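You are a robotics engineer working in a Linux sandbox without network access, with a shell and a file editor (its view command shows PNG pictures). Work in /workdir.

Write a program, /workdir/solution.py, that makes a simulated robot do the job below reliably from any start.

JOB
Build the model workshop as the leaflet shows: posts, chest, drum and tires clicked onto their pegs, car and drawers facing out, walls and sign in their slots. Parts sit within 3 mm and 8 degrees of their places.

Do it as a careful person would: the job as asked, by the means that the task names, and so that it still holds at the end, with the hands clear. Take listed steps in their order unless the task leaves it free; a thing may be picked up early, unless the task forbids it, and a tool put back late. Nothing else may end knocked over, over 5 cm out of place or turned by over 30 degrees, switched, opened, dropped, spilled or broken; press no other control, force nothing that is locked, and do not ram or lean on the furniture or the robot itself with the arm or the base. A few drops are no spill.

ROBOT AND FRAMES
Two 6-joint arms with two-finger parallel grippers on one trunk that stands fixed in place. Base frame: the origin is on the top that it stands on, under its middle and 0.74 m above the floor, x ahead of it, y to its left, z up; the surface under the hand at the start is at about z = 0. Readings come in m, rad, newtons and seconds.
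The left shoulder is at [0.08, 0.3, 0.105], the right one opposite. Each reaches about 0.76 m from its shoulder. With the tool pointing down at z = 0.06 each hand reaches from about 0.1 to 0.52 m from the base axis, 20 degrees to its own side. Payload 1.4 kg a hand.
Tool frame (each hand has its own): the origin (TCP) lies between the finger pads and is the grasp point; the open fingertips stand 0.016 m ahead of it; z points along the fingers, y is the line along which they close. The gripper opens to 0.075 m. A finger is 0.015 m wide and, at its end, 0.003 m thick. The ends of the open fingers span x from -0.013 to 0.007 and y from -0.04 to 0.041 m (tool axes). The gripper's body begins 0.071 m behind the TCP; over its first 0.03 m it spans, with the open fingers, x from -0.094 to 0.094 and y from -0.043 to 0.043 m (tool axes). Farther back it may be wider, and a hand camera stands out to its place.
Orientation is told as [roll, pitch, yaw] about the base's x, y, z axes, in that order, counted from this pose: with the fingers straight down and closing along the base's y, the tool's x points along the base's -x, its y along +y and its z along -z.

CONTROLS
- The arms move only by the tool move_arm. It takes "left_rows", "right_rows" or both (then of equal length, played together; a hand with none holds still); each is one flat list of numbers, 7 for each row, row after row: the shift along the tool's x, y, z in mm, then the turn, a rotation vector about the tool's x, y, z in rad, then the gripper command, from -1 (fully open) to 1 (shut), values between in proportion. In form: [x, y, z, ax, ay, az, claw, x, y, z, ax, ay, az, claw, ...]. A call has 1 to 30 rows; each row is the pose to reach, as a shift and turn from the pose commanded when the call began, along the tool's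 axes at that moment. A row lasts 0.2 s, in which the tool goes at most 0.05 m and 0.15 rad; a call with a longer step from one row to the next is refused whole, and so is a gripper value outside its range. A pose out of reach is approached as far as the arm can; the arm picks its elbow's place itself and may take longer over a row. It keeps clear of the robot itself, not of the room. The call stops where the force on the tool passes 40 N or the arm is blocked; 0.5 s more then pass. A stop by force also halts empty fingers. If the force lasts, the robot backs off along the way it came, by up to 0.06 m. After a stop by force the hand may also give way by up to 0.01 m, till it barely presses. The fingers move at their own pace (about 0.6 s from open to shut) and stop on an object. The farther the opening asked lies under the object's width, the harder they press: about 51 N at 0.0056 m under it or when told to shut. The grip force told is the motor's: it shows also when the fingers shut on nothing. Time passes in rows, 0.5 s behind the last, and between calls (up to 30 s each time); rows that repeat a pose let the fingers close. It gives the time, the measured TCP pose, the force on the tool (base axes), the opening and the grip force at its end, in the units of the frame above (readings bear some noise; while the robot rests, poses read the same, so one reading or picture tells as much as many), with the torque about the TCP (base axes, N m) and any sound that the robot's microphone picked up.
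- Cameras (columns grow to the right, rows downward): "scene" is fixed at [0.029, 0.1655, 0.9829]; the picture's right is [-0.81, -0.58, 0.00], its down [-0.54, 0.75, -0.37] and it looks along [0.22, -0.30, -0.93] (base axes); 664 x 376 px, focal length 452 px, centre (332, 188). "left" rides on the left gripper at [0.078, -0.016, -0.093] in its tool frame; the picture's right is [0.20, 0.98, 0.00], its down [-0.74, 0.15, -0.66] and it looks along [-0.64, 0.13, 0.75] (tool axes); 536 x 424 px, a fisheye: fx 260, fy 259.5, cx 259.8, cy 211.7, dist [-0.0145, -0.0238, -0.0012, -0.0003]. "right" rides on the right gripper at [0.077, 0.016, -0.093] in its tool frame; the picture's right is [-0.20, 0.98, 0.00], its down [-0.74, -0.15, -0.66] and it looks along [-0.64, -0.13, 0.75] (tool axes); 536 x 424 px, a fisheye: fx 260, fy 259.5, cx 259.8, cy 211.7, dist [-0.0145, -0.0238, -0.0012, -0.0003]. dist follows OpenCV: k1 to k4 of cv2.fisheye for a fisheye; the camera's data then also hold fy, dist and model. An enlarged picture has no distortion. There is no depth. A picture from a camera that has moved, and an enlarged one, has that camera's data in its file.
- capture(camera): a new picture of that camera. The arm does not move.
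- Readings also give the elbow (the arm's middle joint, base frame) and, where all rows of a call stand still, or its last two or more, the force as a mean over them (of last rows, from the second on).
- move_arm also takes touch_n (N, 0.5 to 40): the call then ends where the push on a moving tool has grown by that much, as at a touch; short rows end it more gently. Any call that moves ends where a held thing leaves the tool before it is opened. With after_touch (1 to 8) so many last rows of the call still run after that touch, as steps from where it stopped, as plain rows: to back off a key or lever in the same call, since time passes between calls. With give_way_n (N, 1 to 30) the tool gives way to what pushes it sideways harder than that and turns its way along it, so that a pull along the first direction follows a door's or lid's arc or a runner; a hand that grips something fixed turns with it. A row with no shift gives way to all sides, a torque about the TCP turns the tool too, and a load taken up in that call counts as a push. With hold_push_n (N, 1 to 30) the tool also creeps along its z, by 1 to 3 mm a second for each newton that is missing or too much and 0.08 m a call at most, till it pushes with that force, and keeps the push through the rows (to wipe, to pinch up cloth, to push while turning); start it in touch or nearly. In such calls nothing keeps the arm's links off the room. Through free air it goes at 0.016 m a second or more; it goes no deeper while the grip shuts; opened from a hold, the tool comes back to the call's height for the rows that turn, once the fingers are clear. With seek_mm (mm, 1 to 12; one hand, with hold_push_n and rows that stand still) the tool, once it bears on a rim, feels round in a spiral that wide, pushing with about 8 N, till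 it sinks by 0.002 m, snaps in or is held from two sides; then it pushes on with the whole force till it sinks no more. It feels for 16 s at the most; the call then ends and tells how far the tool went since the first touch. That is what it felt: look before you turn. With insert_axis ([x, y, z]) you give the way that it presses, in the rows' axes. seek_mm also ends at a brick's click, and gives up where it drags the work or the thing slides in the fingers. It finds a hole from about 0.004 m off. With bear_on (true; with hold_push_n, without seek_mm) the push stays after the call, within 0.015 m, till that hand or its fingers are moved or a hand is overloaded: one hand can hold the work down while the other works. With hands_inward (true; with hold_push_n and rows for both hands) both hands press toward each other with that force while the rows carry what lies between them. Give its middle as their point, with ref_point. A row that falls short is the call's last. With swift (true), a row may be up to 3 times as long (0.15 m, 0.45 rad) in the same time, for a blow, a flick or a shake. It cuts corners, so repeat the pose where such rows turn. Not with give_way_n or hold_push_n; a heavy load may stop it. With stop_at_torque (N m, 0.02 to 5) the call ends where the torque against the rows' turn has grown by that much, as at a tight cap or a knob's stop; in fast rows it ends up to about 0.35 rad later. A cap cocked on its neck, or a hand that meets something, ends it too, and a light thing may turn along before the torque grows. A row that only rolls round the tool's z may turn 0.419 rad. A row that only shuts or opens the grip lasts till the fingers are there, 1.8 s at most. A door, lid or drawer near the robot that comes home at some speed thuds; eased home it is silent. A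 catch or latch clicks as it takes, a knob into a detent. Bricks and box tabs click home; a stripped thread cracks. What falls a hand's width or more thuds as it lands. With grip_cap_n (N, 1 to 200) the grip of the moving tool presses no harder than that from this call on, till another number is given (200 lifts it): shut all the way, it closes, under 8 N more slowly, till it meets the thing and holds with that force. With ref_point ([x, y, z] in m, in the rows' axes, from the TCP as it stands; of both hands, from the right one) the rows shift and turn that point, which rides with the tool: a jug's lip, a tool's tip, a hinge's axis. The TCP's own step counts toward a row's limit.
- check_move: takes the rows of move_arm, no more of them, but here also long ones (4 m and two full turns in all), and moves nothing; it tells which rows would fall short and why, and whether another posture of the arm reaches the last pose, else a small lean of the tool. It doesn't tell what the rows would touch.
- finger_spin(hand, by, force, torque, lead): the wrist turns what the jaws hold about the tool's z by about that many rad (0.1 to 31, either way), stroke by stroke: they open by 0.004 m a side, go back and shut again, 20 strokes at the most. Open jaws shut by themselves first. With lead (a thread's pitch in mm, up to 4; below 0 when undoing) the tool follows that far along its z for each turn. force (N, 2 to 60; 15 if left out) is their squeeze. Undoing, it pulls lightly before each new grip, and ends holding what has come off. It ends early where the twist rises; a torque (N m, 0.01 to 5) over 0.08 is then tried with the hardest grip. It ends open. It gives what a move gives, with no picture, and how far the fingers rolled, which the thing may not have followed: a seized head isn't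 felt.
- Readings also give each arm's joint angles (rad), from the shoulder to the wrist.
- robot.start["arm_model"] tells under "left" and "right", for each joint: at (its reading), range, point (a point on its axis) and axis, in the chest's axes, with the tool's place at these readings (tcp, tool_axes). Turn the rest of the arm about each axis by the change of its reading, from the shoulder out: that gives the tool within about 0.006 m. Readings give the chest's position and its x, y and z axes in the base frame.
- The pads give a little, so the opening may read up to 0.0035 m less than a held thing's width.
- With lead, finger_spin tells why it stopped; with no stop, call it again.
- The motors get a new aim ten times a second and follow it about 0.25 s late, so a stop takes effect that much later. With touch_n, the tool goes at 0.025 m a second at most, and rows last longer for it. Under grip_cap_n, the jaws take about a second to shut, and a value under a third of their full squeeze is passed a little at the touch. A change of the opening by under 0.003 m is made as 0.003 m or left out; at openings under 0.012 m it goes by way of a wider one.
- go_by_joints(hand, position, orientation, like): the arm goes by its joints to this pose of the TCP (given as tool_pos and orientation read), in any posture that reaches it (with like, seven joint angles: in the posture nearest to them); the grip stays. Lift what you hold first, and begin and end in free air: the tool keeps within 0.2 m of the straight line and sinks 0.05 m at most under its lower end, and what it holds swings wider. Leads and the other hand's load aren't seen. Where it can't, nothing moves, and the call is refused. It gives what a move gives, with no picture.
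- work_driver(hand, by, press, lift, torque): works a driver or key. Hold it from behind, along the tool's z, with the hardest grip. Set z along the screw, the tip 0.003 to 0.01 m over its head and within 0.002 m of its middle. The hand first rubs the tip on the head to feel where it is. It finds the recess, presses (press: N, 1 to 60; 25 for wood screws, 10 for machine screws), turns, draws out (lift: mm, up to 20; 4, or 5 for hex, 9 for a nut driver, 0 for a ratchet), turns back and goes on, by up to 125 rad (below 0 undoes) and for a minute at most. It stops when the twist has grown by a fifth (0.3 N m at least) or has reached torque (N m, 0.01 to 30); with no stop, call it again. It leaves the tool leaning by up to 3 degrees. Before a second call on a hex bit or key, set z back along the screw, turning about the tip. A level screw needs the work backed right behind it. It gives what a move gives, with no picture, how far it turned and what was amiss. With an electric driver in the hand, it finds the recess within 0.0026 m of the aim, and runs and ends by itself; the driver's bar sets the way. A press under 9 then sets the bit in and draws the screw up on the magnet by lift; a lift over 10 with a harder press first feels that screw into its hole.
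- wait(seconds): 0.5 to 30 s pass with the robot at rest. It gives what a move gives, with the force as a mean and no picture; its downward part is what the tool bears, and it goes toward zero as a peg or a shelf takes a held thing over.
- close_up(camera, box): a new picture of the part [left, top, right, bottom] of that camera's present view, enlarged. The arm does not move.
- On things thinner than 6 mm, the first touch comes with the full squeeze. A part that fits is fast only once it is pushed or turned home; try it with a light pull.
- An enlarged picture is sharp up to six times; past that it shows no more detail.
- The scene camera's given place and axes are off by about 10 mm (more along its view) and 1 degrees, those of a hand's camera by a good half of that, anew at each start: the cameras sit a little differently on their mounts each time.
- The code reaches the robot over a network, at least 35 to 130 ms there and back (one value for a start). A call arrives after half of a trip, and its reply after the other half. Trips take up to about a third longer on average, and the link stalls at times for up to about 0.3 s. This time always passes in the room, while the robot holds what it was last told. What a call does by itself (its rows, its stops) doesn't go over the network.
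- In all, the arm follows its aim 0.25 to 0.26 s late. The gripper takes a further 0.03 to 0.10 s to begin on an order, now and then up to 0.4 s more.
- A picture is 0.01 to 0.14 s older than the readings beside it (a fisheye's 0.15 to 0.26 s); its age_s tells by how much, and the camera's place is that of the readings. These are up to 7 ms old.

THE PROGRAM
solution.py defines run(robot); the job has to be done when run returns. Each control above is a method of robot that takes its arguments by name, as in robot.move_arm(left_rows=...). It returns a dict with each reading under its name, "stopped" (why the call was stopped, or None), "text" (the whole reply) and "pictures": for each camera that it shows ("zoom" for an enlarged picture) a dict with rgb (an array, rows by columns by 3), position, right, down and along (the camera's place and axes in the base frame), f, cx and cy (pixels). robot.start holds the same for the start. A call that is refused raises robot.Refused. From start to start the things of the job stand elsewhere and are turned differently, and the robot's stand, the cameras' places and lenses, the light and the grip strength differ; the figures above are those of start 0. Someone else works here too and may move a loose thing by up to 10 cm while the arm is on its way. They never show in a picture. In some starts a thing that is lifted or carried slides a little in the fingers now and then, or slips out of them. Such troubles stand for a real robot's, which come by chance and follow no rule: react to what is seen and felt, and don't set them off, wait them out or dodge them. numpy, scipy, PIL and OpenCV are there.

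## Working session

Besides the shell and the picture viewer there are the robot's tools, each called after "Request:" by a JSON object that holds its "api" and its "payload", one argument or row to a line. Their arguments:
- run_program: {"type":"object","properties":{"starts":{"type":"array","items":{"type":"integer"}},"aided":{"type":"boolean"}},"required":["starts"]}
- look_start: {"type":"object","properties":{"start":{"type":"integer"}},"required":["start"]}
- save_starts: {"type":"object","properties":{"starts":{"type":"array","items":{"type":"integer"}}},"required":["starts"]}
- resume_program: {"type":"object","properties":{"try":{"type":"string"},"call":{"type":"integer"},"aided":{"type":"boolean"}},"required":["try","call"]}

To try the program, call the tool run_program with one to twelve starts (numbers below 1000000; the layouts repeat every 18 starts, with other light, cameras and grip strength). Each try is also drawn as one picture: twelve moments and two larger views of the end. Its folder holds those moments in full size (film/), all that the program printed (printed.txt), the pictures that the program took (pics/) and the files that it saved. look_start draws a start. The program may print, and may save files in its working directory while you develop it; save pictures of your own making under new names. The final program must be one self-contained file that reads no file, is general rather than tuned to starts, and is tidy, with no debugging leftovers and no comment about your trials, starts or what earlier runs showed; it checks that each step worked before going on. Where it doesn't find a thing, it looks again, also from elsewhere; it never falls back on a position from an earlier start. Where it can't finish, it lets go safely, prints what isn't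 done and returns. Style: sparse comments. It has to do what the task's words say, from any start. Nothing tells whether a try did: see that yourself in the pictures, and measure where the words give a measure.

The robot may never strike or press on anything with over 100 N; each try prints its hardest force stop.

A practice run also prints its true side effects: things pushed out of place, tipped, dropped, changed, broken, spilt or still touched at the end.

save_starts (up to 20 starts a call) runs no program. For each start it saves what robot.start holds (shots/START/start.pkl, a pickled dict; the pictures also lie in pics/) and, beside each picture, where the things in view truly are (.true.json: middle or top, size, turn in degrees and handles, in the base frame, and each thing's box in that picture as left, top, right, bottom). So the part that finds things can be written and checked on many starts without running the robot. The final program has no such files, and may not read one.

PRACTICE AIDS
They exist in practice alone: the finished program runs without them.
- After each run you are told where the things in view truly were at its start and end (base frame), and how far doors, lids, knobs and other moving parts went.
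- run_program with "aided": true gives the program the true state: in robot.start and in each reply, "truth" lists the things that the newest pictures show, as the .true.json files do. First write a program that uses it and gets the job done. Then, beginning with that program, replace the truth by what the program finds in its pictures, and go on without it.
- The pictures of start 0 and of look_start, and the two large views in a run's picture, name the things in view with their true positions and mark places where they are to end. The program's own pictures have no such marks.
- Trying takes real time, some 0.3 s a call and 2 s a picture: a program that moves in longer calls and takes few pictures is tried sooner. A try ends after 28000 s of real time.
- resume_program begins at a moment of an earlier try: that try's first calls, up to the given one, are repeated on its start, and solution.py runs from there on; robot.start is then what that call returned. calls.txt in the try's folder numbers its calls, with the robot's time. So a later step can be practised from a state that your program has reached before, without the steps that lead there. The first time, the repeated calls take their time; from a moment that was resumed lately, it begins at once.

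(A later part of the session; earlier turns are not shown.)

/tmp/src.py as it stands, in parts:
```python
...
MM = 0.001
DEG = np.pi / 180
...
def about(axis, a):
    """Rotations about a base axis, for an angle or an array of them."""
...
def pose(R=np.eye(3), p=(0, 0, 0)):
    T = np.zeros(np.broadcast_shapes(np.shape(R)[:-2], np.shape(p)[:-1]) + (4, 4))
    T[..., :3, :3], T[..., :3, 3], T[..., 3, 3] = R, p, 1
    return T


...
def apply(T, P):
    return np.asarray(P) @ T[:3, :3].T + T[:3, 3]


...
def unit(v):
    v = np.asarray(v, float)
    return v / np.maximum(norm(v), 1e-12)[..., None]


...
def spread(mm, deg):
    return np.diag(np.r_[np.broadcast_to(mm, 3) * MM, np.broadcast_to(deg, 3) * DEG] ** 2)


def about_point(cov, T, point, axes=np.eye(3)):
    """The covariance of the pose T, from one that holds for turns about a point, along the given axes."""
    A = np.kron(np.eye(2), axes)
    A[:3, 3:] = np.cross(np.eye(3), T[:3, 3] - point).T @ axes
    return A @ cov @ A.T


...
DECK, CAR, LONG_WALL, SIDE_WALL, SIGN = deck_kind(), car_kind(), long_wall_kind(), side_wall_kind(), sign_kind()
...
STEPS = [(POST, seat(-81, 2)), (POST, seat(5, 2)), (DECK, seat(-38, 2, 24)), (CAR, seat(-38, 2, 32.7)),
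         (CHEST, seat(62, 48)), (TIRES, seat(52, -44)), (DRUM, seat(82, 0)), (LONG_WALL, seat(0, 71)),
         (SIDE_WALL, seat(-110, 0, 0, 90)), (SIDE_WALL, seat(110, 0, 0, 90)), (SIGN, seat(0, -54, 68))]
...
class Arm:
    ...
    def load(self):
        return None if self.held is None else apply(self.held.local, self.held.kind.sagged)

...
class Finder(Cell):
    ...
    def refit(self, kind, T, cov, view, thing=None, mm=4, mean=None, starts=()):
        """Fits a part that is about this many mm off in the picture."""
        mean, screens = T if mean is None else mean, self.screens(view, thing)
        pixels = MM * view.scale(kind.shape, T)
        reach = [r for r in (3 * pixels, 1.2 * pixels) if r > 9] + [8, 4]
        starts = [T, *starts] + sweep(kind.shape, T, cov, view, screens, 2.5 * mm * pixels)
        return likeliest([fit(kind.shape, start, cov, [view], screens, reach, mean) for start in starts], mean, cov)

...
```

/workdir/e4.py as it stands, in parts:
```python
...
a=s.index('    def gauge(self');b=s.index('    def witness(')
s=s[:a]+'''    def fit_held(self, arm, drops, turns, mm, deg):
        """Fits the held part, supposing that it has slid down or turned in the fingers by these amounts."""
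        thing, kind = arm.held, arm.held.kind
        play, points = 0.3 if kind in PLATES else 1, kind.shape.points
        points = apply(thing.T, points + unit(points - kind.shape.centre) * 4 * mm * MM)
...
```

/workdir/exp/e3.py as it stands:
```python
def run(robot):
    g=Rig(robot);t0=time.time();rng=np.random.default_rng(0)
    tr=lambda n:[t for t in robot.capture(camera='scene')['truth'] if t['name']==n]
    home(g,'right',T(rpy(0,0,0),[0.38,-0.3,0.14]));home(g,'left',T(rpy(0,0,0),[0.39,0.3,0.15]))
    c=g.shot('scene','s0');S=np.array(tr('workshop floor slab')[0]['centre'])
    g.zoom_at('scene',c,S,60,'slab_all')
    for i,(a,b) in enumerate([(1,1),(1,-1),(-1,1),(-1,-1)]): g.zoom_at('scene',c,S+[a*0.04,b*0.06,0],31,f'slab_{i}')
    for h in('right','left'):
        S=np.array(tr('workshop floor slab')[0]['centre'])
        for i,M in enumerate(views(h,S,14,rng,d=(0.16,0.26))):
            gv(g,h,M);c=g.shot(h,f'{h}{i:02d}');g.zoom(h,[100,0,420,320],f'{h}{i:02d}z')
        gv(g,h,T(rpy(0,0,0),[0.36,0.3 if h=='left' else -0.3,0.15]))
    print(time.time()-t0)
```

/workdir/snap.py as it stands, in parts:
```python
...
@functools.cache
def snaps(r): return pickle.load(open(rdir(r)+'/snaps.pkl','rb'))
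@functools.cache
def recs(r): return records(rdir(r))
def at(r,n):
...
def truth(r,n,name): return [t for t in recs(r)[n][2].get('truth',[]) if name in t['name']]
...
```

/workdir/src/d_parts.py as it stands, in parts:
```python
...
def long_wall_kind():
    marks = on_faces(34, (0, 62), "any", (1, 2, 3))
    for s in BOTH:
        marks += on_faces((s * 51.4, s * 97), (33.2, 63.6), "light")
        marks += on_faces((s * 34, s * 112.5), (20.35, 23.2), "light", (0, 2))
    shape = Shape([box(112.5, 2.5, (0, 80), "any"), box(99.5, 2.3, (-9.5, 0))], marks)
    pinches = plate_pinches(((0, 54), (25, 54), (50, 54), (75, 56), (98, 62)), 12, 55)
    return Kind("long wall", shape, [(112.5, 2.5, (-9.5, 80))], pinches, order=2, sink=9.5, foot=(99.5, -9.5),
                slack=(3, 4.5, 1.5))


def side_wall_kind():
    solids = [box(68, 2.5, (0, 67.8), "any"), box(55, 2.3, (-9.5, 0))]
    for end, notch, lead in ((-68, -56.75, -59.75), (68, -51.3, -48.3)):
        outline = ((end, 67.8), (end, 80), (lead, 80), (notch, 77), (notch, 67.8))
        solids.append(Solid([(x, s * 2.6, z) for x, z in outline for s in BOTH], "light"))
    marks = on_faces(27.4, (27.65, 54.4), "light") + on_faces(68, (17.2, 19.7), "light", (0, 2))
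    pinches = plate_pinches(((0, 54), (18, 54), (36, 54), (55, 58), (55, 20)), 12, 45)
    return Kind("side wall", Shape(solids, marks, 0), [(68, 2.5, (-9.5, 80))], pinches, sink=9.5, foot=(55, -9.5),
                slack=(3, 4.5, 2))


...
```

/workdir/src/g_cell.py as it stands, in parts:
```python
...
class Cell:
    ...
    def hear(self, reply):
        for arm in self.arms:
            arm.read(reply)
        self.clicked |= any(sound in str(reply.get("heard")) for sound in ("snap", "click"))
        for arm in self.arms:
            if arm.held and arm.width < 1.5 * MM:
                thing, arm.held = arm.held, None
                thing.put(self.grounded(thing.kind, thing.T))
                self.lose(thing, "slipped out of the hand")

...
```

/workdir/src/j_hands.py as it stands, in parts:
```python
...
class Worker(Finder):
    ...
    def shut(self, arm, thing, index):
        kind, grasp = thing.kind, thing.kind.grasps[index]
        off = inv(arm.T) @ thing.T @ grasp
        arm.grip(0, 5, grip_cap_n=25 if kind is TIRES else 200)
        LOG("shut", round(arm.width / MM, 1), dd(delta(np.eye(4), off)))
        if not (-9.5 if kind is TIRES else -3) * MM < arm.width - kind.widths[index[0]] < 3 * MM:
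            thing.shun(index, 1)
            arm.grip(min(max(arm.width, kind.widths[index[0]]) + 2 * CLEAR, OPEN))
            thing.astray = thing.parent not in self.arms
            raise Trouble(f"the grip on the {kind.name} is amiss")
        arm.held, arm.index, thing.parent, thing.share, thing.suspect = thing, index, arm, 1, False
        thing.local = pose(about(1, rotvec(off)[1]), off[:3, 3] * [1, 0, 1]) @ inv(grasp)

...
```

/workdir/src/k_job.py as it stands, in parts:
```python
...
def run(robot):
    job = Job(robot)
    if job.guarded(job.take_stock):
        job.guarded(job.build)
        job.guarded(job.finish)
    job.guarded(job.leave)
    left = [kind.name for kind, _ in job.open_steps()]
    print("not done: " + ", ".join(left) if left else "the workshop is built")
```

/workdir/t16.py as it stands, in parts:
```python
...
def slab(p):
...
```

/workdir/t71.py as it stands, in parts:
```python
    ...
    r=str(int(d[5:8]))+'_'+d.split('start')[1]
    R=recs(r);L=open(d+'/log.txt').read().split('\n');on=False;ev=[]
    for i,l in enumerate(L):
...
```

```bash
cd /workdir && cat > errs.py <<'E'
from snap import *
import glob
NAMES={'lift post':'post','lift deck':'deck','show coupe':'car','tool chest':'chest','tire stack':'tires','oil drum':'drum','long brick wall':'long wall','notched brick wall':'side wall','workshop sign':'sign'}
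for d in sorted(sum([glob.glob(f'runs/{a}*') for a in sys.argv[1:]],[])):
    r=d.split('/')[1].replace('start','');
    try: R=recs(r)
    except Exception: continue
    t=R[-1][2].get('truth')
    if not t: continue
    s=[q for q in t if 'floor slab' in q['name'] and 'workshop' in q['name']]
    if not s: print(r,'no slab');continue
    s=s[0];S=pose(about(2,s['yaw']*DEG),s['centre']);out=[]
    for q in t:
        k=[v for n,v in NAMES.items() if n in q['name']]
        if not k or k[0] in('post','chest','tires','drum'): continue
        p=apply(inv(S),np.array(q['centre']))*1000
        e=min([p[:2]-x[:2,3]*1000 for kk,x in STEPS if kk.name==k[0]],key=norm)
        out.append(f"{k[0][:4]} {e[0]:.1f},{e[1]:.1f} t{q['tilt']}")
    print(r,' | '.join(out))
E
./py errs.py 019 020 027; ./py -c "
from snap import *
print(recs('27_71')[-1][2]['truth'][0])" 2>&1 | tail -1
```

```text
019_18 long -0.7,0.4 t0 | side 0.8,0.5 t0 | side -0.8,-0.5 t1 | sign 2.6,-0.1 t0 | deck -0.4,-0.7 t0 | car 0.5,-0.6 t0
019_19 long 0.2,0.0 t0 | side 0.0,0.1 t0 | side -0.0,-0.1 t0 | sign -0.9,0.0 t0 | deck 0.0,-0.3 t0 | car 0.0,-0.3 t0
019_20 long 0.1,0.2 t0 | side -0.3,-0.4 t0 | side -0.1,1.3 t0 | sign -0.2,0.3 t0 | deck -0.4,0.6 t0 | car 0.9,0.1 t0
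019_24 long 0.9,0.4 t0 | side -0.0,1.9 t0 | side 0.2,-0.9 t1 | sign 0.9,0.6 t0 | deck -1.2,1.2 t0 | car -0.4,0.0 t0
019_25 long 0.7,0.1 t0 | side 0.1,-0.8 t0 | side -0.1,0.8 t0 | sign -0.8,-0.0 t0 | deck 0.1,1.0 t0 | car -0.8,2.0 t0
019_28 long 0.5,0.1 t0 | side -0.0,-0.8 t0 | side 0.0,0.8 t0 | sign -0.1,-0.0 t0 | deck 0.9,-0.3 t0 | car -0.1,-0.3 t0
019_29 long 0.1,-0.2 t0 | side -0.3,-0.8 t0 | side -0.1,-0.2 t0 | sign -0.9,-0.7 t0 | deck -70.4,196.1 t0 | car 7.3,314.2 t0
019_31 long -0.5,0.0 t0 | side 0.0,0.8 t0 | side -0.0,-0.8 t0 | sign 1.9,0.0 t0 | deck 232.1,-1.2 t0 | car 383.3,54.1 t1
019_32 long 1.0,0.2 t0 | side 0.3,-0.3 t0 | side -0.3,0.3 t0 | sign -1.2,-0.2 t0 | deck -0.3,0.3 t0 | car 0.7,0.4 t0
019_39 long -1.0,0.1 t0 | side -1.2,-0.8 t1 | side -0.8,0.6 t0 | sign -2.2,-0.3 t0 | deck -0.3,0.3 t0 | car -0.3,0.3 t0
019_44 long 0.2,0.0 t0 | side -59.8,239.2 t90 | side -0.0,-0.1 t0 | sign 52.5,194.1 t0 | deck 0.0,-0.3 t0 | car -1.0,-2.3 t0
019_47 long -0.2,-0.5 t0 | side 0.3,-1.1 t0 | side 0.1,-1.1 t0 | sign 1.1,-1.0 t0 | deck -0.6,-1.0 t0 | car -0.9,-2.0 t0
020_48 long 0.1,-0.7 t0 | side -0.5,-1.4 t1 | side 0.4,-0.6 t0 | sign 1.3,-0.3 t0 | deck -0.0,-0.7 t0 | car 1.1,0.2 t0
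020_49 long -0.5,0.0 t0 | side 0.0,0.8 t0 | side -0.0,-0.8 t0 | sign -0.1,-0.0 t0 | deck -0.1,-0.3 t0 | car 0.9,0.7 t0
020_50 long 0.0,0.2 t0 | side -0.3,0.3 t0 | side 0.3,-0.3 t0 | sign 0.8,-0.1 t0 | deck -0.2,-0.7 t0 | car 0.7,1.4 t0
020_51 long 1.2,-0.0 t0 | side 1.0,-0.9 t1 | side -0.0,0.9 t0 | sign -0.9,0.0 t0 | deck 0.0,-0.3 t0 | car 1.0,-0.4 t0
020_52 long -0.7,0.1 t0 | side -0.1,-0.8 t0 | side 0.1,0.8 t0 | sign 0.8,-0.0 t0 | deck -0.1,-1.0 t0 | car -0.2,0.0 t0
020_53 long -40.5,-328.3 t90 | side -93.5,-143.5 t47 | side -5.2,106.0 t76 | sign -48.0,-61.2 t0 | deck 0.0,-0.3 t0 | car 0.0,0.7 t0
020_54 long -0.2,0.3 t0 | side -0.4,-0.6 t0 | side 0.4,0.6 t0 | sign 1.7,-0.1 t0 | deck 0.7,-0.2 t0 | car 0.6,0.8 t0
020_55 long 0.2,0.0 t0 | side 0.0,0.1 t0 | side -0.0,-1.1 t0 | sign 2.0,-1.0 t0 | deck 1.0,-0.4 t0 | car 0.0,0.7 t0
020_56 long 0.4,-0.2 t0 | side 0.2,-1.0 t0 | side -0.7,-0.3 t0 | sign 0.6,-1.2 t0 | deck -0.5,-0.9 t0 | car 0.5,-0.6 t0
020_57 long 0.0,0.2 t0 | side 0.8,-0.6 t0 | side 1.3,-0.2 t2 | sign 2.8,0.1 t0 | deck -0.2,-0.7 t0 | car 0.7,1.4 t0
020_58 long -0.2,0.3 t0 | side -0.4,-0.6 t0 | side 0.4,0.6 t0 | sign -0.3,-0.2 t0 | deck -0.4,0.7 t0 | car -0.5,1.7 t0
020_59 long 0.1,-0.7 t0 | side 0.4,-0.6 t0 | side 0.5,-1.5 t0 | sign -0.8,-1.1 t0 | deck -0.0,-0.7 t0 | car 0.9,-1.8 t0
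027_60 long -0.1,0.6 t0 | side -0.2,0.9 t0 | side -65.9,-29.1 t100 | sign -92.2,-124.7 t0 | deck -1.2,1.2 t0 | car -0.4,0.0 t0
027_61 long -0.3,0.1 t0 | side -5.3,144.7 t90 | side -0.1,0.8 t0 | sign 41.6,236.1 t4 | deck 0.1,1.0 t0 | car -1.0,-1.0 t0
027_62 long 129.5,302.8 t68 | side 0.0,0.1 t0 | side -0.0,-0.1 t1 | sign 0.1,-0.0 t0 | deck 0.0,-0.3 t0 | car -1.0,-1.3 t0
027_63 long 0.0,0.0 t0 | side -248.0,244.0 t90 | side 0.0,1.0 t0 | sign -345.0,95.0 t0 | deck -1.0,0.0 t0 | car 2.0,1.0 t0
027_64 long 0.5,0.1 t0 | side -44.0,255.8 t90 | side -0.0,-0.8 t0 | sign -171.8,74.0 t0 | deck -0.1,0.7 t0 | car -0.1,0.7 t0
027_65 long -72.7,-186.1 t105 | side -0.2,0.5 t0 | side 0.6,0.5 t0 | sign -93.9,-72.5 t2 | deck 0.4,-0.0 t0 | car 2.0,1.5 t0
027_66 long 0.2,0.3 t0 | side 0.5,0.4 t0 | side -0.5,-1.4 t1 | sign 1.3,-0.3 t0 | deck 0.1,0.3 t0 | car 1.0,-0.8 t0
027_67 long 120.9,-8.7 t90 | side -163.1,-1.5 t5 | side -0.1,0.2 t0 | sign -141.2,-87.0 t0 | deck -0.1,0.7 t0 | car -0.1,-0.3 t0
027_68 long -80.4,-196.5 t90 | side 67.4,-362.1 t5 | side -0.4,-0.6 t0 | sign -63.7,-170.4 t0 | deck -0.3,-0.3 t0 | car 0.7,-0.2 t0
027_69 long 1.2,-0.0 t0 | side -0.0,0.9 t0 | side -154.6,199.6 t90 | sign -142.9,58.5 t0 | deck 0.0,0.7 t0 | car 1.0,0.6 t0
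027_70 long 203.3,31.4 t86 | side -0.3,0.3 t0 | side 0.3,-0.3 t0 | sign -14.3,-114.4 t1 | deck 0.7,0.4 t0 | car -0.4,2.3 t0
027_71 long 0.2,0.0 t0 | side -0.0,-0.1 t0 | side -0.0,-1.9 t0 | sign 0.0,-1.0 t0 | deck -1.0,0.7 t0 | car 0.0,-0.3 t0
{'name': 'workshop floor slab', 'centre': [0.297, 0.073, 0.013], 'size': [0.24, 0.16, 0.023], 'yaw': -179.0, 'tilt': 0, 'foot_top_z': [0.002, 0.025]}
```

```bash
cd /workdir && cat src/c_vision.py; cat py dev.py rep.py | head -60; nproc
```

```text
# ---------------------------------------------------------------- pictures

# Middle hue and half width (degrees), the saturations between which the colour sets in, and their slope away from wood.
HUES = {"yellow": (47, 13, 0.47, 0.62, 0.017), "orange": (21, 10, 0.45, 0.65, -0.02), "red": (357, 14, 0.15, 0.5, 0),
        "blue": (220, 22, 0.15, 0.45, 0), "green": (128, 35, 0.15, 0.45, 0), "brick": (8, 12, 0.2, 0.38, 0)}


def disc(size):
    return cv2.getStructuringElement(cv2.MORPH_ELLIPSE, (size, size))


class View:
    """A picture with its lens and the pose of its camera."""

    def __init__(self, picture, T):
        self.rgb = picture["rgb"].astype(np.float32) / 255
        self.f = np.array([picture["f"], picture.get("fy", picture["f"])])
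        self.c = np.array([picture["cx"], picture["cy"]])
        self.dist = picture["dist"] if picture.get("model") == "fisheye" else None
        self.size = np.array(self.rgb.shape[1::-1])
        self.T = T
        self.cues = {}

    @property
    def eye(self):
        return self.T[:3, 3]

    def shrunk(self, by):
        small = copy.copy(self)
        small.size = np.int32(self.size / by)
        small.rgb, small.cues = cv2.resize(self.rgb, small.size, interpolation=cv2.INTER_AREA), {}
        small.f, small.c = np.array([self.f, self.c]) * small.size / self.size
        return small

    def bend(self, a):
        k, b = self.dist, a * a
        return a * (1 + b * (k[0] + b * (k[1] + b * (k[2] + b * k[3]))))

    def project(self, P):
        d = (np.asarray(P) - self.eye) @ self.T[:3, :3]
        if self.dist is None:
            return self.c + self.f * d[..., :2] / np.maximum(d[..., 2:], 1e-4)
        r = np.maximum(norm(d[..., :2]), 1e-9)
        a = np.minimum(np.arctan2(r, d[..., 2]), 1.5)
        return self.c + self.f * d[..., :2] * (self.bend(a) / r)[..., None]

    def rays(self, uv):
        m = (np.asarray(uv, float) - self.c) / self.f
        if self.dist is not None:
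            r, grid = np.maximum(norm(m), 1e-9), np.linspace(0, 1.5, 400)
            m = m * (np.tan(np.interp(r, self.bend(grid), grid)) / r)[..., None]
        return unit(np.concatenate([m, np.ones_like(m[..., :1])], -1)) @ self.T[:3, :3].T

    def scale(self, shape, T):
        """Pixels to the metre at the near side of a shape."""
        eye = apply(inv(T), self.eye)
        return self.f[0] / max(norm(eye - np.clip(eye, shape.lo, shape.hi)), 0.08)

    def on_level(self, uv, z):
        D = self.rays(uv)
        return self.eye + D * ((z - self.eye[2]) / np.minimum(D[..., 2], -1e-3))[..., None]

    def shows(self, uv, margin=3):
        ok = ((uv > margin) & (uv < self.size - margin)).all(-1)
        return ok if self.dist is None else ok & (norm(uv - self.c) < 0.97 * self.f[0] - margin)

    def cue(self, name):
        if name not in self.cues:
            self.cues[name] = self.make_cue(name)
        return self.cues[name]

    def make_cue(self, name):
        if name == "smooth":
            return cv2.GaussianBlur(self.rgb, (0, 0), 0.7)
        if name == "hsv":
            return cv2.cvtColor(self.cue("smooth"), cv2.COLOR_RGB2HSV)
        if name == "any":
            return np.sqrt(self.cue("smooth") + 0.02)
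        r, g, b = cv2.split(self.cue("smooth"))
        if name in ("light", "dark"):
            light = np.sqrt((r + g + b) / 3 + 0.02)
            return 2 * light if name == "light" else -2 * light
        if name == "sooty":
            return cv2.morphologyEx(self.cue("dark"), cv2.MORPH_CLOSE, disc(int(self.f[0] / 200) * 2 + 3))
        if name == "paint":
            return 2 * (np.minimum(r, g) - b) / (np.maximum(r, g) + 0.1)
        hue, sat, val = cv2.split(self.cue("hsv"))
        if name == "rubber":
            small = cv2.resize(val, np.int32(self.size * 180 / self.f), interpolation=cv2.INTER_AREA)
            core = cv2.morphologyEx(cv2.medianBlur(small, 3), cv2.MORPH_OPEN, disc(7))
            around = cv2.morphologyEx(core, cv2.MORPH_CLOSE, disc(25))
            core = cv2.morphologyEx(core, cv2.MORPH_CLOSE, disc(7))
            return cv2.resize(np.float32(ramp(core / (around + 0.01), 0.93, 0.7)), self.size)
        middle, half, lo, hi, slope = HUES[name]
        off = wrap(hue - middle, 360)
        return np.float32(ramp(np.abs(off), half + 5, half - 2) * ramp(sat + slope * off, lo, hi) * ramp(val, 0.06, 0.14))

    def read(self, name, uv):
        uv = np.asarray(uv, np.float32) - 0.5
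        if uv.ndim == 2:
            return self.read(name, uv[:, None] + 0.5)[:, 0]
        return cv2.remap(self.cue(name), uv, None, cv2.INTER_LINEAR, borderMode=cv2.BORDER_REPLICATE)


class Shape:
    """Convex pieces and flat marks."""

    def __init__(self, solids, marks=(), creases=0.3):
        self.solids, self.marks, self.creases = list(solids), list(marks), creases
        self.points = np.vstack([s.points for s in self.solids])
        self.lo, self.hi = self.points.min(0), self.points.max(0)
        self.centre = (self.lo + self.hi) / 2
        self.radius = norm(self.points - self.centre).max()

    def entry(self, T, eye, D, grow=0.0, colour=None):
        eye, D = apply(inv(T), eye), D @ T[:3, :3]
        t = np.full(len(D), np.inf)
        for s in self.solids:
            if colour is None or s.colour == colour:
                to = s.centre - eye
                near = np.flatnonzero(norm(np.cross(D, to)) < (s.radius + 2 * abs(grow)) * norm(D))
                if len(near):
                    t[near] = np.minimum(t[near], s.entry(eye, D[near], grow))
        return t

    def edges(self, eye):
        """The edges that face the eye, as ends, outward ways, cues, weights and whether they are rims."""
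        A, B, O, cue, weight, rim = [], [], [], [], [], []
        for s in self.solids:
            if s.colour is None:
                continue
            front = (s.n @ eye + s.d > 0)[s.sides]
            outline = front[:, 0] != front[:, 1]
            keep = outline | (front[:, 0] & s.sharp & (self.creases > 0))
            A += list(s.ends[keep, 0])
            B += list(s.ends[keep, 1])
            O += list(s.n[s.sides[keep]].sum(1))
            cue += [s.colour if o else "any" for o in outline[keep]]
            weight += [1.0 if o else self.creases for o in outline[keep]]
            rim += list(outline[keep])
        for a, b, away, facing, name, w in self.marks:
            if facing @ unit(eye - a) > 0.08:
                for store, value in zip((A, B, O, cue, weight, rim), (a, b, away, name, w, False)):
                    store.append(value)
        return [np.array(v) for v in (A, B, O, cue, weight, rim)]


class Contour:
    """Points on the visible edges of a shape in one view."""

    def __init__(self, shape, T, view, blockers=(), spacing=5.0):
        self.view, self.uv = view, ()
        A, B, O, cue, weight, rim = shape.edges(apply(inv(T), view.eye))
        if not len(A):
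            return
        length = norm(B - A)
        ends = np.cumsum(length)
        step = max(0.5 * spacing / view.scale(shape, T), ends[-1] / 6000)
        at = np.arange(step / 2, ends[-1], step)
        e = np.searchsorted(ends, at)
        P = apply(T, B[e] + (A[e] - B[e]) * ((ends[e] - at) / length[e])[:, None])
        uv = view.project(P)
        along = view.project(P + unit(B - A)[e] @ T[:3, :3].T * step) - uv
        shown = view.shows(uv) & ((P - view.eye) @ view.T[:3, 2] > 0.01)
        keep = np.diff(np.cumsum(norm(along) * shown) // spacing, prepend=0) > 0
        keep[keep] = shape.entry(T, view.eye, P[keep] - view.eye, -0.1 * MM) > 0.999
        for other, at_pose, grow in blockers:
            keep[keep] = other.entry(at_pose, view.eye, P[keep] - view.eye, grow) > 1
        P, uv, e, n = P[keep], uv[keep], e[keep], unit(along[keep, ::-1] * [1, -1])
        n *= np.where(((view.project(P + O[e] @ T[:3, :3].T * 1e-4) - uv) * n).sum(1) < 0, -1, 1)[:, None]
        self.cue, self.weight = cue[e].astype("U8"), weight[e]
        beside = view.rays(uv + 2 * n)
        for colour in set(self.cue[rim[e]]):
            inner = np.flatnonzero(rim[e] & (self.cue == colour))
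            inner = inner[np.isfinite(shape.entry(T, view.eye, beside[inner], colour=colour))]
            self.cue[inner] = "any"
            self.weight[inner] *= shape.creases
        keep = self.weight > 0.05
        self.cue, self.weight, self.edge = self.cue[keep], self.weight[keep], e[keep]
        self.local, self.uv, self.n = apply(inv(T), P[keep]), uv[keep], n[keep]

    def contrast(self, shifts, gap=1.0):
        """How edge-like the picture is at each point, for each of its shifts."""
        out, at = np.zeros(shifts.shape[:2], np.float32), self.uv[:, None] + shifts
        n, side = self.n[:, None], self.n[:, None, ::-1] * [1, -1]

        def fall(name, i, by):
            return sum(self.view.read(name, at[i] + k * side[i] - by * n[i])
                       - self.view.read(name, at[i] + k * side[i] + by * n[i]) for k in (-1, 1)) / 2

        for name in set(self.cue):
            i = np.flatnonzero(self.cue == name)
            if name == "any":
                out[i] = 1.2 * norm(fall("any", i, gap))
            elif name in HUES:
                out[i] = 3 * norm(fall("any", i, gap)) * (0.08 + np.clip(1.5 * fall(name, i, gap + 1), 0, 1))
            else:
                out[i] = np.maximum(fall(name, i, gap), 0)
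        return out

    def scan(self, reach):
        self.step = max(0.5, reach / 24)
        self.s = np.arange(-int(reach / self.step) - 1, int(reach / self.step) + 2) * self.step
        self.strength = self.contrast(self.s[:, None] * self.n[:, None], max(1.0, self.step))

    def offsets(self, T):
        return ((self.view.project(apply(T, self.local)) - self.uv) * self.n).sum(1)

    def slopes(self, T):
        P = apply(T, self.local)
        uv = self.view.project(P)
        G = np.stack([((self.view.project(P + 1e-5 * e) - uv) * self.n).sum(1) for e in np.eye(3)], 1) / 1e-5
        return np.c_[G, np.cross(P - T[:3, 3], G)]

    def peaks(self, offsets, width):
        """The edge that each point most likely belongs to, and how sure that is."""
        S = self.strength
        top = (S[:, 1:-1] >= S[:, :-2]) & (S[:, 1:-1] > S[:, 2:])
        merit = top * np.sqrt(S[:, 1:-1]) * np.exp(-0.5 * ((self.s[1:-1] - offsets[:, None]) / width) ** 2)
        i, k = np.arange(len(S)), merit.argmax(1) + 1
        a, b, c = S[i, k - 1], S[i, k], S[i, k + 1]
        fine = np.clip(0.5 * (c - a) / np.maximum(2 * b - a - c, 1e-6), -0.5, 0.5)
        return self.s[k] + fine * self.step, ramp(b, 0.03, 0.15) * (merit.max(1) > 0)


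class Fit:
    """A pose with the share of edges that back it, their number, their lead over the rest, and its covariance."""

    def __init__(self, T, share=0.0, count=0.0, cov=None, contours=()):
        self.T, self.share, self.count, self.cov, self.contours = T, share, count, cov, contours
        self.evidence = count * (1 - 0.4 / share) if share > 0 else -50.0


def spread(mm, deg):
    return np.diag(np.r_[np.broadcast_to(mm, 3) * MM, np.broadcast_to(deg, 3) * DEG] ** 2)


def about_point(cov, T, point, axes=np.eye(3)):
    """The covariance of the pose T, from one that holds for turns about a point, along the given axes."""
    A = np.kron(np.eye(2), axes)
    A[:3, 3:] = np.cross(np.eye(3), T[:3, 3] - point).T @ axes
    return A @ cov @ A.T


def sweep(shape, T, cov, view, blockers, reach, count=3):
    """The shifts of the pose, by up to `reach` pixels, at which its edges meet the picture's best."""
    small = view.shrunk(max(reach / 20, 1))
    contour = Contour(shape, T, small, blockers, max(3.0, small.size[0] / 50))
    if len(contour.uv) < 8:
        return []
    grid = np.stack(np.meshgrid(*[np.linspace(-1, 1, 31)] * 2), -1) * min(reach, 20)
    S = contour.contrast(np.broadcast_to(grid.reshape(-1, 2), (len(contour.uv), 31 * 31, 2)), 1.5)
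    merit = cv2.GaussianBlur((contour.weight @ (S / (S + 0.2))).reshape(31, 31), (0, 0), 0.7)
    tops = merit == cv2.dilate(merit, np.ones((5, 5), np.uint8))
    middle = apply(T, contour.local.mean(0))
    J = (small.project(middle + 1e-5 * np.eye(3)) - small.project(middle)).T / 1e-5
    move = cov[:3, :3] @ J.T @ inv(J @ cov[:3, :3] @ J.T)
    return [shift(*(move @ d)) @ T for d in grid[tops][np.argsort(-merit[tops])[:count]]]


def search(contours, T, mean, cov, count):
    """The best few poses within the scanned reach, by mean shift from many starts."""
    J, S = np.vstack([c.slopes(T) for c in contours]), np.vstack([c.strength for c in contours])
    w, s, step = np.concatenate([c.weight for c in contours]), contours[0].s, contours[0].step
    peaks = (S == cv2.dilate(S, np.ones((1, 3), np.uint8))) * S ** 2 / (S ** 2 + 0.02)
    info, off, rows = inv(cov), delta(mean, T), np.arange(len(J))
    JJ = (J[:, :, None] * J[:, None]).reshape(-1, 36)
    C = inv(info + (w @ JJ).reshape(6, 6) / w.sum() / (0.4 * s[-1]) ** 2)
    D = np.random.default_rng(0).normal(size=(80, 6)) @ np.linalg.cholesky(C).T
    D[0] = 0
    for width in np.geomspace(s[-1] / 4, max(s[-1] / 14, 1.2), 4):
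        K = np.exp(-0.5 * ((s[:, None] - s) / width) ** 2)
        mass = peaks @ K + 1e-9
        goal = (peaks * s) @ K / mass
        for _ in range(4):
            k = np.clip(np.rint((D @ J.T - s[0]) / step).astype(int), 0, len(s) - 1)
            pull = w * ramp(mass[rows, k], 0.02, 0.8)
            H, g = (pull @ JJ).reshape(-1, 6, 6), (pull * goal[rows, k]) @ J
            D = np.linalg.solve(H + 8 * width ** 2 * info, (g - 8 * width ** 2 * info @ off)[..., None])[..., 0]
    merit, kept = pull.sum(1) - ((D + off) @ info * (D + off)).sum(1), []
    for d in D[np.argsort(-merit)]:
        if len(kept) < count and all(norm(J @ (d - other)) > 1.5 * width * len(J) ** 0.5 for other in kept):
            kept.append(d)
    return [nudge(T, d) for d in kept]


def likeliest(fits, mean, cov):
    return max(fits, key=lambda f: f.evidence - delta(mean, f.T) @ inv(cov) @ delta(mean, f.T))


def fit(shape, T, cov, views, blockers=(), reach=(12, 5), mean=None, branches=2):
    """Fits the shape's edges to the views, from T, which is known to within cov."""
    mean, info, r = T if mean is None else mean, inv(cov), reach[0]
    contours = [Contour(shape, T, v, blockers, 7.0 if r > 6 else 4.0) for v in views]
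    contours = [c for c in contours if len(c.uv)]
    if sum(len(c.uv) for c in contours) < 8:
        return Fit(T, cov=cov)
    for c in contours:
        c.scan(r)
    if r > 6:
        return likeliest([fit(shape, start, cov, views, blockers, reach[1:], mean, 1)
                          for start in search(contours, T, mean, cov, branches)], mean, cov)
    for width in (r, r / 2, r / 3, r / 4, 1.0):
        H, g = info.copy(), -info @ delta(mean, T)
        for c in contours:
            now = c.offsets(T)
            goal, sure = c.peaks(now, max(width, 1.5))
            c.miss = goal - now
            c.backed = sure * ramp(np.abs(c.miss), 2.2, 1.2)
            w = 0.5 * c.weight * sure / (1 + (c.miss / max(width, 1.0)) ** 2) ** 2
            J = c.slopes(T)
            H += J.T @ (J * w[:, None])
            g += J.T @ (w * c.miss)
        T = nudge(T, np.linalg.solve(H, g))
    if len(reach) > 1:
        return fit(shape, T, cov, views, blockers, reach[1:], mean)
    count = sum(c.weight @ c.backed for c in contours)
    return Fit(T, count / sum(c.weight.sum() for c in contours), count, inv(H), contours)
#!/bin/bash
cd /workdir; export OMP_NUM_THREADS=1 OPENBLAS_NUM_THREADS=1 PYTHONPATH=/workdir:$PYTHONPATH; exec python3 "$@"
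import glob,pickle,time,sys
_src=''.join(open(f).read() for f in sorted(glob.glob('/workdir/src/[a-y]_*.py')))
open('/tmp/src.py','w').write(_src);exec(compile(_src,'/tmp/src.py','exec'))
np.set_printoptions(precision=3,suppress=True,linewidth=170,legacy='1.25')
from mont import mont
def load(d,img=True):
    L={p['name']:p for p in pickle.load(open(d+'/log.pkl','rb'))}
    if img:
        for n,p in L.items(): p['rgb']=cv2.imread(f'{d}/{n}.png')[:,:,::-1].copy()
    return L
def campose(p):
    U,_,V=np.linalg.svd(np.array([p['right'],p['down'],p['along']]).T);return pose(U@V,p['position'])
def overlay(v,f,txt=None,sc=1):
    im=(np.clip(v.rgb,0,1)[:,:,::-1]*255).astype(np.uint8).copy()
    if sc!=1: im=cv2.resize(im,None,fx=sc,fy=sc,interpolation=cv2.INTER_CUBIC)
    for ff in (f if isinstance(f,list) else [f]):
      for c in ff.contours:
        if c.view is v:
            for u,b in zip(v.project(apply(ff.T,c.local)),c.backed):
                cv2.circle(im,(int(u[0]*sc),int(u[1]*sc)),1,(0,255,0) if b>0.5 else (255,0,255),-1)
    if txt: cv2.putText(im,txt,(3,20),0,0.7,(255,255,0),2)
    return im
def dd(d): return np.r_[d[:3]*1000,d[3:]/DEG].round(2)
FINGERBOX=Shape([Solid([(x,s*y,z) for x,y,z in [(8,37,17),(-14,37,17),(8,42,17),(-14,42,17),(8,37,-75),(8,62,-75),(-95,37,-75),(-95,62,-75)]]) for s in(-1,1)]+[box((-95,10),65,(-160,-68))])
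def toolpose(st,h):
    r=st[h+'_orientation'];return pose(rot(EZ*r[2])@rot(EY*r[1])@rot(EX*r[0])@np.diag([-1.,1,-1]),st[h+'_tool_pos'])
from dev import *
def records(d):
    return pickle.load(open(d+'/rec.pkl','rb'))
import json
import functools
@functools.cache
def picmap(d):
    calls=[k for k,r in enumerate(records(d)) if r[0] in('capture','close_up')]
    files=sorted((f for f in glob.glob(d+'/pics/*.png') if '/000_' not in f),key=lambda f:int(f.split('/')[-1].split('_')[0]))
    files=files[-len(calls):]
    if len(calls)!=len(files): print('pics',len(calls),len(files))
    return dict(zip(calls,files))
def picfile(d,n):
    f=picmap(d)[n];p=json.load(open(f[:-3]+'json'));p['rgb']=cv2.imread(f)[:,:,::-1].copy();return p
def withpics(d,n,r):
    r=dict(r);r['pictures']={k:dict(p,rgb=cv2.imread(picmap(d)[n] if n else f'/workdir/start0/pics/000_{k}.png' if not glob.glob(f'{d}/pics/000_{k}.png') else f'{d}/pics/000_{k}.png')[:,:,::-1].copy()) for k,p in r['pictures'].items()};return r
class End(BaseException): pass
class Replay:
    class Refused(Exception): pass
    replay=1
    def __init__(s,d,stop=None): s.d=d;s.R=records(d);s.n=0;s.start=withpics(d,0,s.R[0][2]);s.stop=stop or len(s.R)-1
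    def __getattr__(s,name):
        def f(**k):
            if s.n>=s.stop: raise End()
            s.n+=1;nm,k0,r=s.R[s.n]
            if nm!=name: print('DIVERGED at',s.n,nm,name);raise End()
            return withpics(s.d,s.n,r)
        return f
def saved(d):
    V={}
    for name,x in pickle.load(open(d+'/views.pkl','rb')).items():
        p=picfile(d,x['n']);v=View(p,x['T']);v.__dict__.update(q=x['q'],width=x['width'],hand=x['hand'],mount=x['mount'])
2
```

```bash
cd /workdir && ls runs/*/snaps.pkl | cut -d/ -f2 | cut -c1-3 | uniq -c | tr '\n' ' '; cat > t80.py <<'E'
from snap import *
import re,collections
kind={'car':CAR,'sign':SIGN}[sys.argv[1]];nm={'car':'coupe','sign':'workshop sign'}[sys.argv[1]]
seatT=next(s for k,s in STEPS if k is kind)
rows=[]
for d in sorted(glob.glob('runs/019*')+glob.glob('runs/020*')+glob.glob('runs/027*')+glob.glob('runs/018*')):
    if not glob.glob(d+'/snaps.pkl'): continue
    r=d.split('/')[1].replace('start','')
    ns=[int(l[1:].split()[0]) for l in open(d+'/log.txt') if f'inspected {kind.name}' in l]
    for n in ns:
        tr=truth(r,n,nm);sl=truth(r,n,'workshop floor')
        if not tr or not sl or tr[0]['tilt']>3: continue
        S=pose(about(2,sl[0]['yaw']*DEG),sl[0]['centre']);e=(apply(inv(S),np.array(tr[0]['centre']))-seatT[:3,3])[:2]/MM
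        job,v=at(r,n);thing=next(t for t in job.things if t.kind is kind)
        T=job.slab.T@seatT;out=[]
        for cov in (spread((3,3,2),1.5 if kind is SIGN else 3),about_point(spread((3,3,0.3) if kind is CAR else (3,1,0.4),(0.4,0.4,3) if kind is CAR else (1.5,0.2,0.5)),T,T[:3,3],T[:3,:3])):
            f=job.refit(kind,T,cov,v,thing)
            out+=[*((apply(inv(T)@f.T,kind.shape.centre)-kind.shape.centre)/MM),f.share]
        eye=unit(apply(inv(T),v.eye))
        rows.append((r,n,*e,*out,*eye))
pickle.dump(rows,open(f'/tmp/insp_{kind.name}.pkl','wb'))
A=np.array([x[2:] for x in rows]);print(len(A))
for k in (2,6):
    ok=A[:,k+3]>0.45;E=(A[:,k:k+2]-A[:,:2])[ok];print(ok.sum(),'mean',E.mean(0),'sd',E.std(0),'z',A[ok,k+2].mean(),A[ok,k+2].std(),'share',A[ok,k+3].mean())
E
(./py t80.py car > /tmp/o1 2>&1 & ./py t80.py sign > /tmp/o2 2>&1; wait); cat /tmp/o1 /tmp/o2
```

```text
      6 016      12 018      12 019      12 020      12 021       1 022       1 023       1 024       1 025       1 026      12 027 351
349 mean [0.144 0.534] sd [0.609 1.02 ] z -0.49551902375755397 1.2600647477937876 share 0.7432868902096154
349 mean [0.155 0.302] sd [0.571 0.601] z -0.07279640027968859 0.37554856345274074 share 0.7338779688254977
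109
109 mean [0.035 0.914] sd [1.011 0.793] z -0.4059893163905655 0.700163997910883 share 0.8946352927566495
109 mean [-0.127  0.767] sd [0.975 0.586] z -0.05206542534376992 0.14320253768960362 share 0.8920891482725303
```

```bash
cd /workdir && cat > t81.py <<'E'
from snap import *
rows=pickle.load(open(f'/tmp/insp_{sys.argv[1]}.pkl','rb'))
last=None
for x in rows[:int(sys.argv[2])]:
    if x[0]!=last: print('\n'+x[0],end=' ');last=x[0]
    print(f'| {x[1]} t{x[2]:.1f} m{x[8]:.1f} s{x[11]:.2f} e({x[12]:.1f},{x[13]:.1f})',end=' ')
E
./py t81.py sign 200
```

```text
018_11 | 874 t3.3 m2.7 s0.94 e(-0.3,-0.1) | 877 t3.3 m2.7 s0.94 e(0.2,-0.4) | 880 t3.3 m2.9 s0.95 e(-0.1,-0.5) | 998 t-0.9 m-0.3 s0.75 e(0.4,-0.1) | 1013 t-0.9 m-0.9 s0.78 e(0.2,-0.4) 
018_12 | 661 t0.3 m0.0 s0.88 e(-0.7,-0.1) | 679 t0.3 m-0.1 s0.87 e(0.1,-0.5) | 682 t0.3 m-1.3 s0.86 e(0.2,0.4) | 685 t0.3 m0.5 s0.94 e(0.5,-0.1) 
018_15 | 932 t-1.9 m-1.4 s0.80 e(-0.9,-0.1) | 949 t-1.9 m-1.7 s0.92 e(-0.0,-0.5) 
018_16 | 733 t0.9 m-0.1 s0.92 e(-0.6,-0.1) | 746 t0.9 m1.4 s0.91 e(-0.1,-0.5) 
018_17 | 1252 t-0.9 m-0.5 s0.90 e(0.5,0.1) | 1272 t-0.9 m0.0 s0.90 e(-0.0,-0.5) 
018_21 | 702 t-0.2 m-0.7 s0.90 e(-0.7,-0.1) | 705 t-0.2 m0.1 s0.93 e(0.3,-0.5) | 723 t-0.2 m-0.4 s0.87 e(0.1,-0.5) 
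018_22 | 1103 t2.8 m1.2 s0.90 e(-0.5,-0.1) | 1121 t2.8 m2.1 s0.92 e(0.2,-0.5) | 1124 t2.8 m2.4 s0.93 e(-0.3,-0.5) | 1127 t2.8 m2.2 s0.93 e(0.5,0.1) 
018_23 | 894 t0.3 m-0.0 s0.85 e(0.6,0.1) | 924 t-2.8 m-2.6 s0.83 e(0.4,-0.2) | 928 t-2.8 m-3.0 s0.93 e(-0.4,0.4) | 931 t-2.8 m-2.9 s0.95 e(0.3,0.4) 
018_9 | 686 t4.0 m-1.6 s0.83 e(-0.3,-0.1) | 701 t4.0 m3.2 s0.84 e(0.1,-0.5) | 704 t4.0 m2.9 s0.97 e(0.0,0.5) | 707 t4.0 m4.1 s0.97 e(0.5,0.0) | 741 t1.0 m0.9 s0.87 e(-0.5,-0.1) 
019_18 | 832 t2.6 m-0.2 s0.88 e(-0.6,-0.1) | 848 t2.6 m1.9 s0.88 e(0.1,-0.5) | 851 t2.6 m3.2 s0.86 e(0.5,-0.1) | 854 t2.6 m2.4 s0.91 e(-0.2,-0.4) | 857 t2.6 m2.3 s0.86 e(0.4,-0.3) 
019_19 | 622 t-0.9 m0.3 s0.90 e(0.5,0.1) | 636 t-0.9 m-1.0 s0.89 e(0.2,-0.4) 
019_20 | 4903 t-0.2 m-1.9 s0.91 e(0.6,0.1) | 4917 t-0.2 m-0.4 s0.93 e(0.5,0.1) 
019_24 | 922 t0.9 m2.0 s0.90 e(0.4,0.1) | 925 t0.9 m2.0 s0.89 e(-0.2,-0.5) | 928 t0.9 m2.8 s0.94 e(0.3,-0.4) | 931 t0.9 m2.1 s0.92 e(0.1,-0.5) | 948 t0.9 m1.9 s0.88 e(0.0,-0.5) | 951 t0.9 m2.1 s0.89 e(0.5,-0.1) 
019_25 | 786 t-0.8 m-0.3 s0.90 e(-0.6,-0.1) | 802 t-0.8 m0.6 s0.91 e(-0.1,-0.5) 
019_28 | 778 t-0.1 m-0.2 s0.90 e(0.5,-0.1) | 790 t-0.1 m-0.2 s0.91 e(0.1,-0.5) 
019_29 | 1012 t-0.9 m-0.1 s0.94 e(0.2,0.1) | 1031 t-0.9 m0.1 s0.88 e(0.4,-0.3) 
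019_31 | 561 t1.9 m-0.1 s0.95 e(-0.7,-0.1) | 580 t1.9 m2.4 s0.91 e(0.1,-0.5) | 583 t1.9 m1.7 s0.96 e(0.5,-0.0) 
019_32 | 682 t-1.2 m0.5 s0.96 e(0.5,0.1) | 696 t-1.2 m-0.8 s0.89 e(0.4,-0.2) 
019_39 | 776 t-2.2 m-1.1 s0.87 e(0.6,-0.1) | 779 t-2.2 m-1.8 s0.94 e(-0.2,-0.4) | 793 t-2.2 m-1.7 s0.93 e(0.0,-0.5) 
019_47 | 660 t1.1 m1.0 s0.92 e(-0.4,-0.1) | 674 t1.1 m1.1 s0.92 e(0.4,-0.3) 
020_48 | 728 t1.3 m0.5 s0.87 e(-0.6,-0.1) | 743 t1.3 m0.9 s0.90 e(0.0,-0.5) | 746 t1.3 m1.3 s0.95 e(0.5,-0.1) 
020_49 | 696 t-0.1 m-1.3 s0.88 e(0.5,-0.1) | 708 t-0.1 m-0.7 s0.91 e(-0.1,-0.5) 
020_50 | 1444 t0.8 m0.5 s0.93 e(0.5,0.1) | 1457 t0.8 m0.2 s0.82 e(0.5,-0.2) 
020_51 | 668 t0.1 m-0.9 s0.87 e(-0.9,-0.0) | 671 t0.1 m0.5 s0.92 e(0.2,-0.4) | 674 t0.1 m0.6 s0.95 e(-0.4,-0.2) | 677 t0.1 m0.5 s0.95 e(-0.1,-0.5) | 723 t-0.9 m-1.1 s0.86 e(-0.5,-0.1) | 743 t-0.9 m-0.0 s0.97 e(0.1,-0.5) 
020_52 | 829 t0.8 m0.4 s0.86 e(0.4,0.1) | 850 t0.8 m0.6 s0.89 e(-0.1,-0.5) 
020_54 | 791 t1.7 m0.7 s0.94 e(-0.7,-0.1) | 813 t1.7 m1.0 s0.86 e(0.1,-0.5) | 816 t1.7 m2.1 s0.80 e(0.1,0.5) | 819 t1.7 m1.4 s0.85 e(-0.4,-0.2) 
020_55 | 681 t2.0 m2.0 s0.89 e(0.5,0.1) | 700 t2.0 m1.9 s0.94 e(0.2,-0.5) | 703 t2.0 m2.3 s0.96 e(0.5,0.0) | 706 t2.0 m1.5 s0.90 e(-0.4,-0.2) 
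020_56 | 830 t0.6 m1.3 s0.89 e(0.5,0.1) | 833 t0.6 m0.2 s0.86 e(0.1,-0.5) | 851 t0.6 m0.4 s0.93 e(0.1,-0.5) 
020_57 | 786 t2.8 m-0.0 s0.85 e(-0.7,-0.1) | 807 t2.8 m1.9 s0.85 e(0.1,-0.5) | 810 t2.8 m2.9 s0.84 e(0.5,-0.2) | 813 t2.8 m1.8 s0.83 e(-0.4,-0.4) 
020_58 | 624 t-0.3 m-1.2 s0.82 e(-0.6,-0.1) | 639 t-0.3 m0.1 s0.92 e(0.2,-0.5) 
020_59 | 933 t-0.8 m-1.2 s0.87 e(0.6,0.1) | 946 t-0.8 m-0.8 s0.89 e(0.5,-0.2) 
027_62 | 692 t0.1 m-0.3 s0.87 e(-0.8,0.1) | 695 t0.1 m-0.2 s0.86 e(0.5,-0.2) | 704 t0.1 m-0.2 s0.85 e(-0.3,-0.4) | 719 t0.1 m-0.1 s0.85 e(-0.1,-0.5) | 734 t0.1 m0.3 s0.86 e(-0.2,-0.5) 
027_66 | 808 t1.3 m0.3 s0.90 e(-0.6,-0.1) | 811 t1.3 m1.2 s0.92 e(0.4,-0.4) | 814 t1.3 m0.9 s0.92 e(-0.2,-0.5) | 829 t1.3 m1.2 s0.85 e(0.0,-0.5) | 832 t1.3 m0.9 s0.90 e(0.5,-0.1) 
027_71 | 792 t0.0 m1.8 s0.86 e(0.5,0.1) | 795 t0.0 m0.6 s0.76 e(-0.4,-0.3) | 812 t0.0 m0.9 s0.83 e(0.2,-0.5) 
```

```bash
cd /workdir && cat > t82.py <<'E'
from snap import *
for d in sorted(glob.glob('runs/01[2-9]*')+glob.glob('runs/020*')+glob.glob('runs/027*')):
    r=d.split('/')[1].replace('start','')
    if not glob.glob(d+'/log.txt'): continue
    for l in open(d+'/log.txt'):
        if 'slipped out' in l:
            n=int(l[1:].split()[0]);R=recs(r);nm,a,x=R[n];h=[k[:-5] for k in a if k.endswith('rows')][0]
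            if not x.get('stopped') and r.startswith('027'): continue
            g=max(k for k in range(n) if 'grip_cap_n' in R[k][1])
            p0=np.array(R[g][2][h+'_tool_pos']);p=np.array(x[h+'_tool_pos'])
            print(r,n,l.split('TROUBLE the')[1][:10],'calls',n-g,'t %.1f'%(x['clock']-R[g][2]['clock']),'moved',((p-p0)*1000).round(),(x.get('stopped') or '')[:17],'/',len(a[h+'_rows'])//7)
E
./py t82.py
```

```text
016_0 170  post slip calls 2 t 3.9 moved [18.  5. 74.] stopped in row 4  / 19
016_6 280  car slipp calls 1 t 1.5 moved [ 0. -1. 34.] stopped in row 5  / 7
018_11 656  long wall calls 1 t 1.5 moved [ 1. -1. 38.] stopped in row 6  / 6
018_13 386  chest sli calls 2 t 5.5 moved [-171. -138.   41.] stopped in row 15 / 15
018_6 467  long wall calls 2 t 4.4 moved [-21. -62. 188.] stopped in row 8  / 25
019_18 291  chest sli calls 1 t 1.6 moved [ 1.  0. 37.] stopped in row 6  / 7
019_29 205  post slip calls 2 t 4.6 moved [177. 112.  70.] stopped in row 8  / 12
019_31 365  drum slip calls 2 t 6.7 moved [ 45. 271.  66.] stopped in row 21 / 21
019_32 123  post slip calls 2 t 4.3 moved [ -3. -42.  55.] stopped in row 7  / 19
020_53 629  long wall calls 2 t 4.5 moved [-16. -82. 199.] stopped in row 9  / 22
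020_53 976  side wall calls 39 t 44.2 moved [  1. -87.  90.] stopped in row 24 / 26
020_55 504  long wall calls 2 t 3.9 moved [-10. -19. 190.] stopped in row 8  / 26
027_61 152  post slip calls 2 t 3.4 moved [ 6. 28. 54.] stopped in row 5  / 23
027_61 234  deck slip calls 1 t 1.4 moved [ 1. -0. 29.] stopped in row 5  / 7
027_63 510  long wall calls 2 t 3.4 moved [-27.  -1. 164.] stopped in row 5  / 26
```

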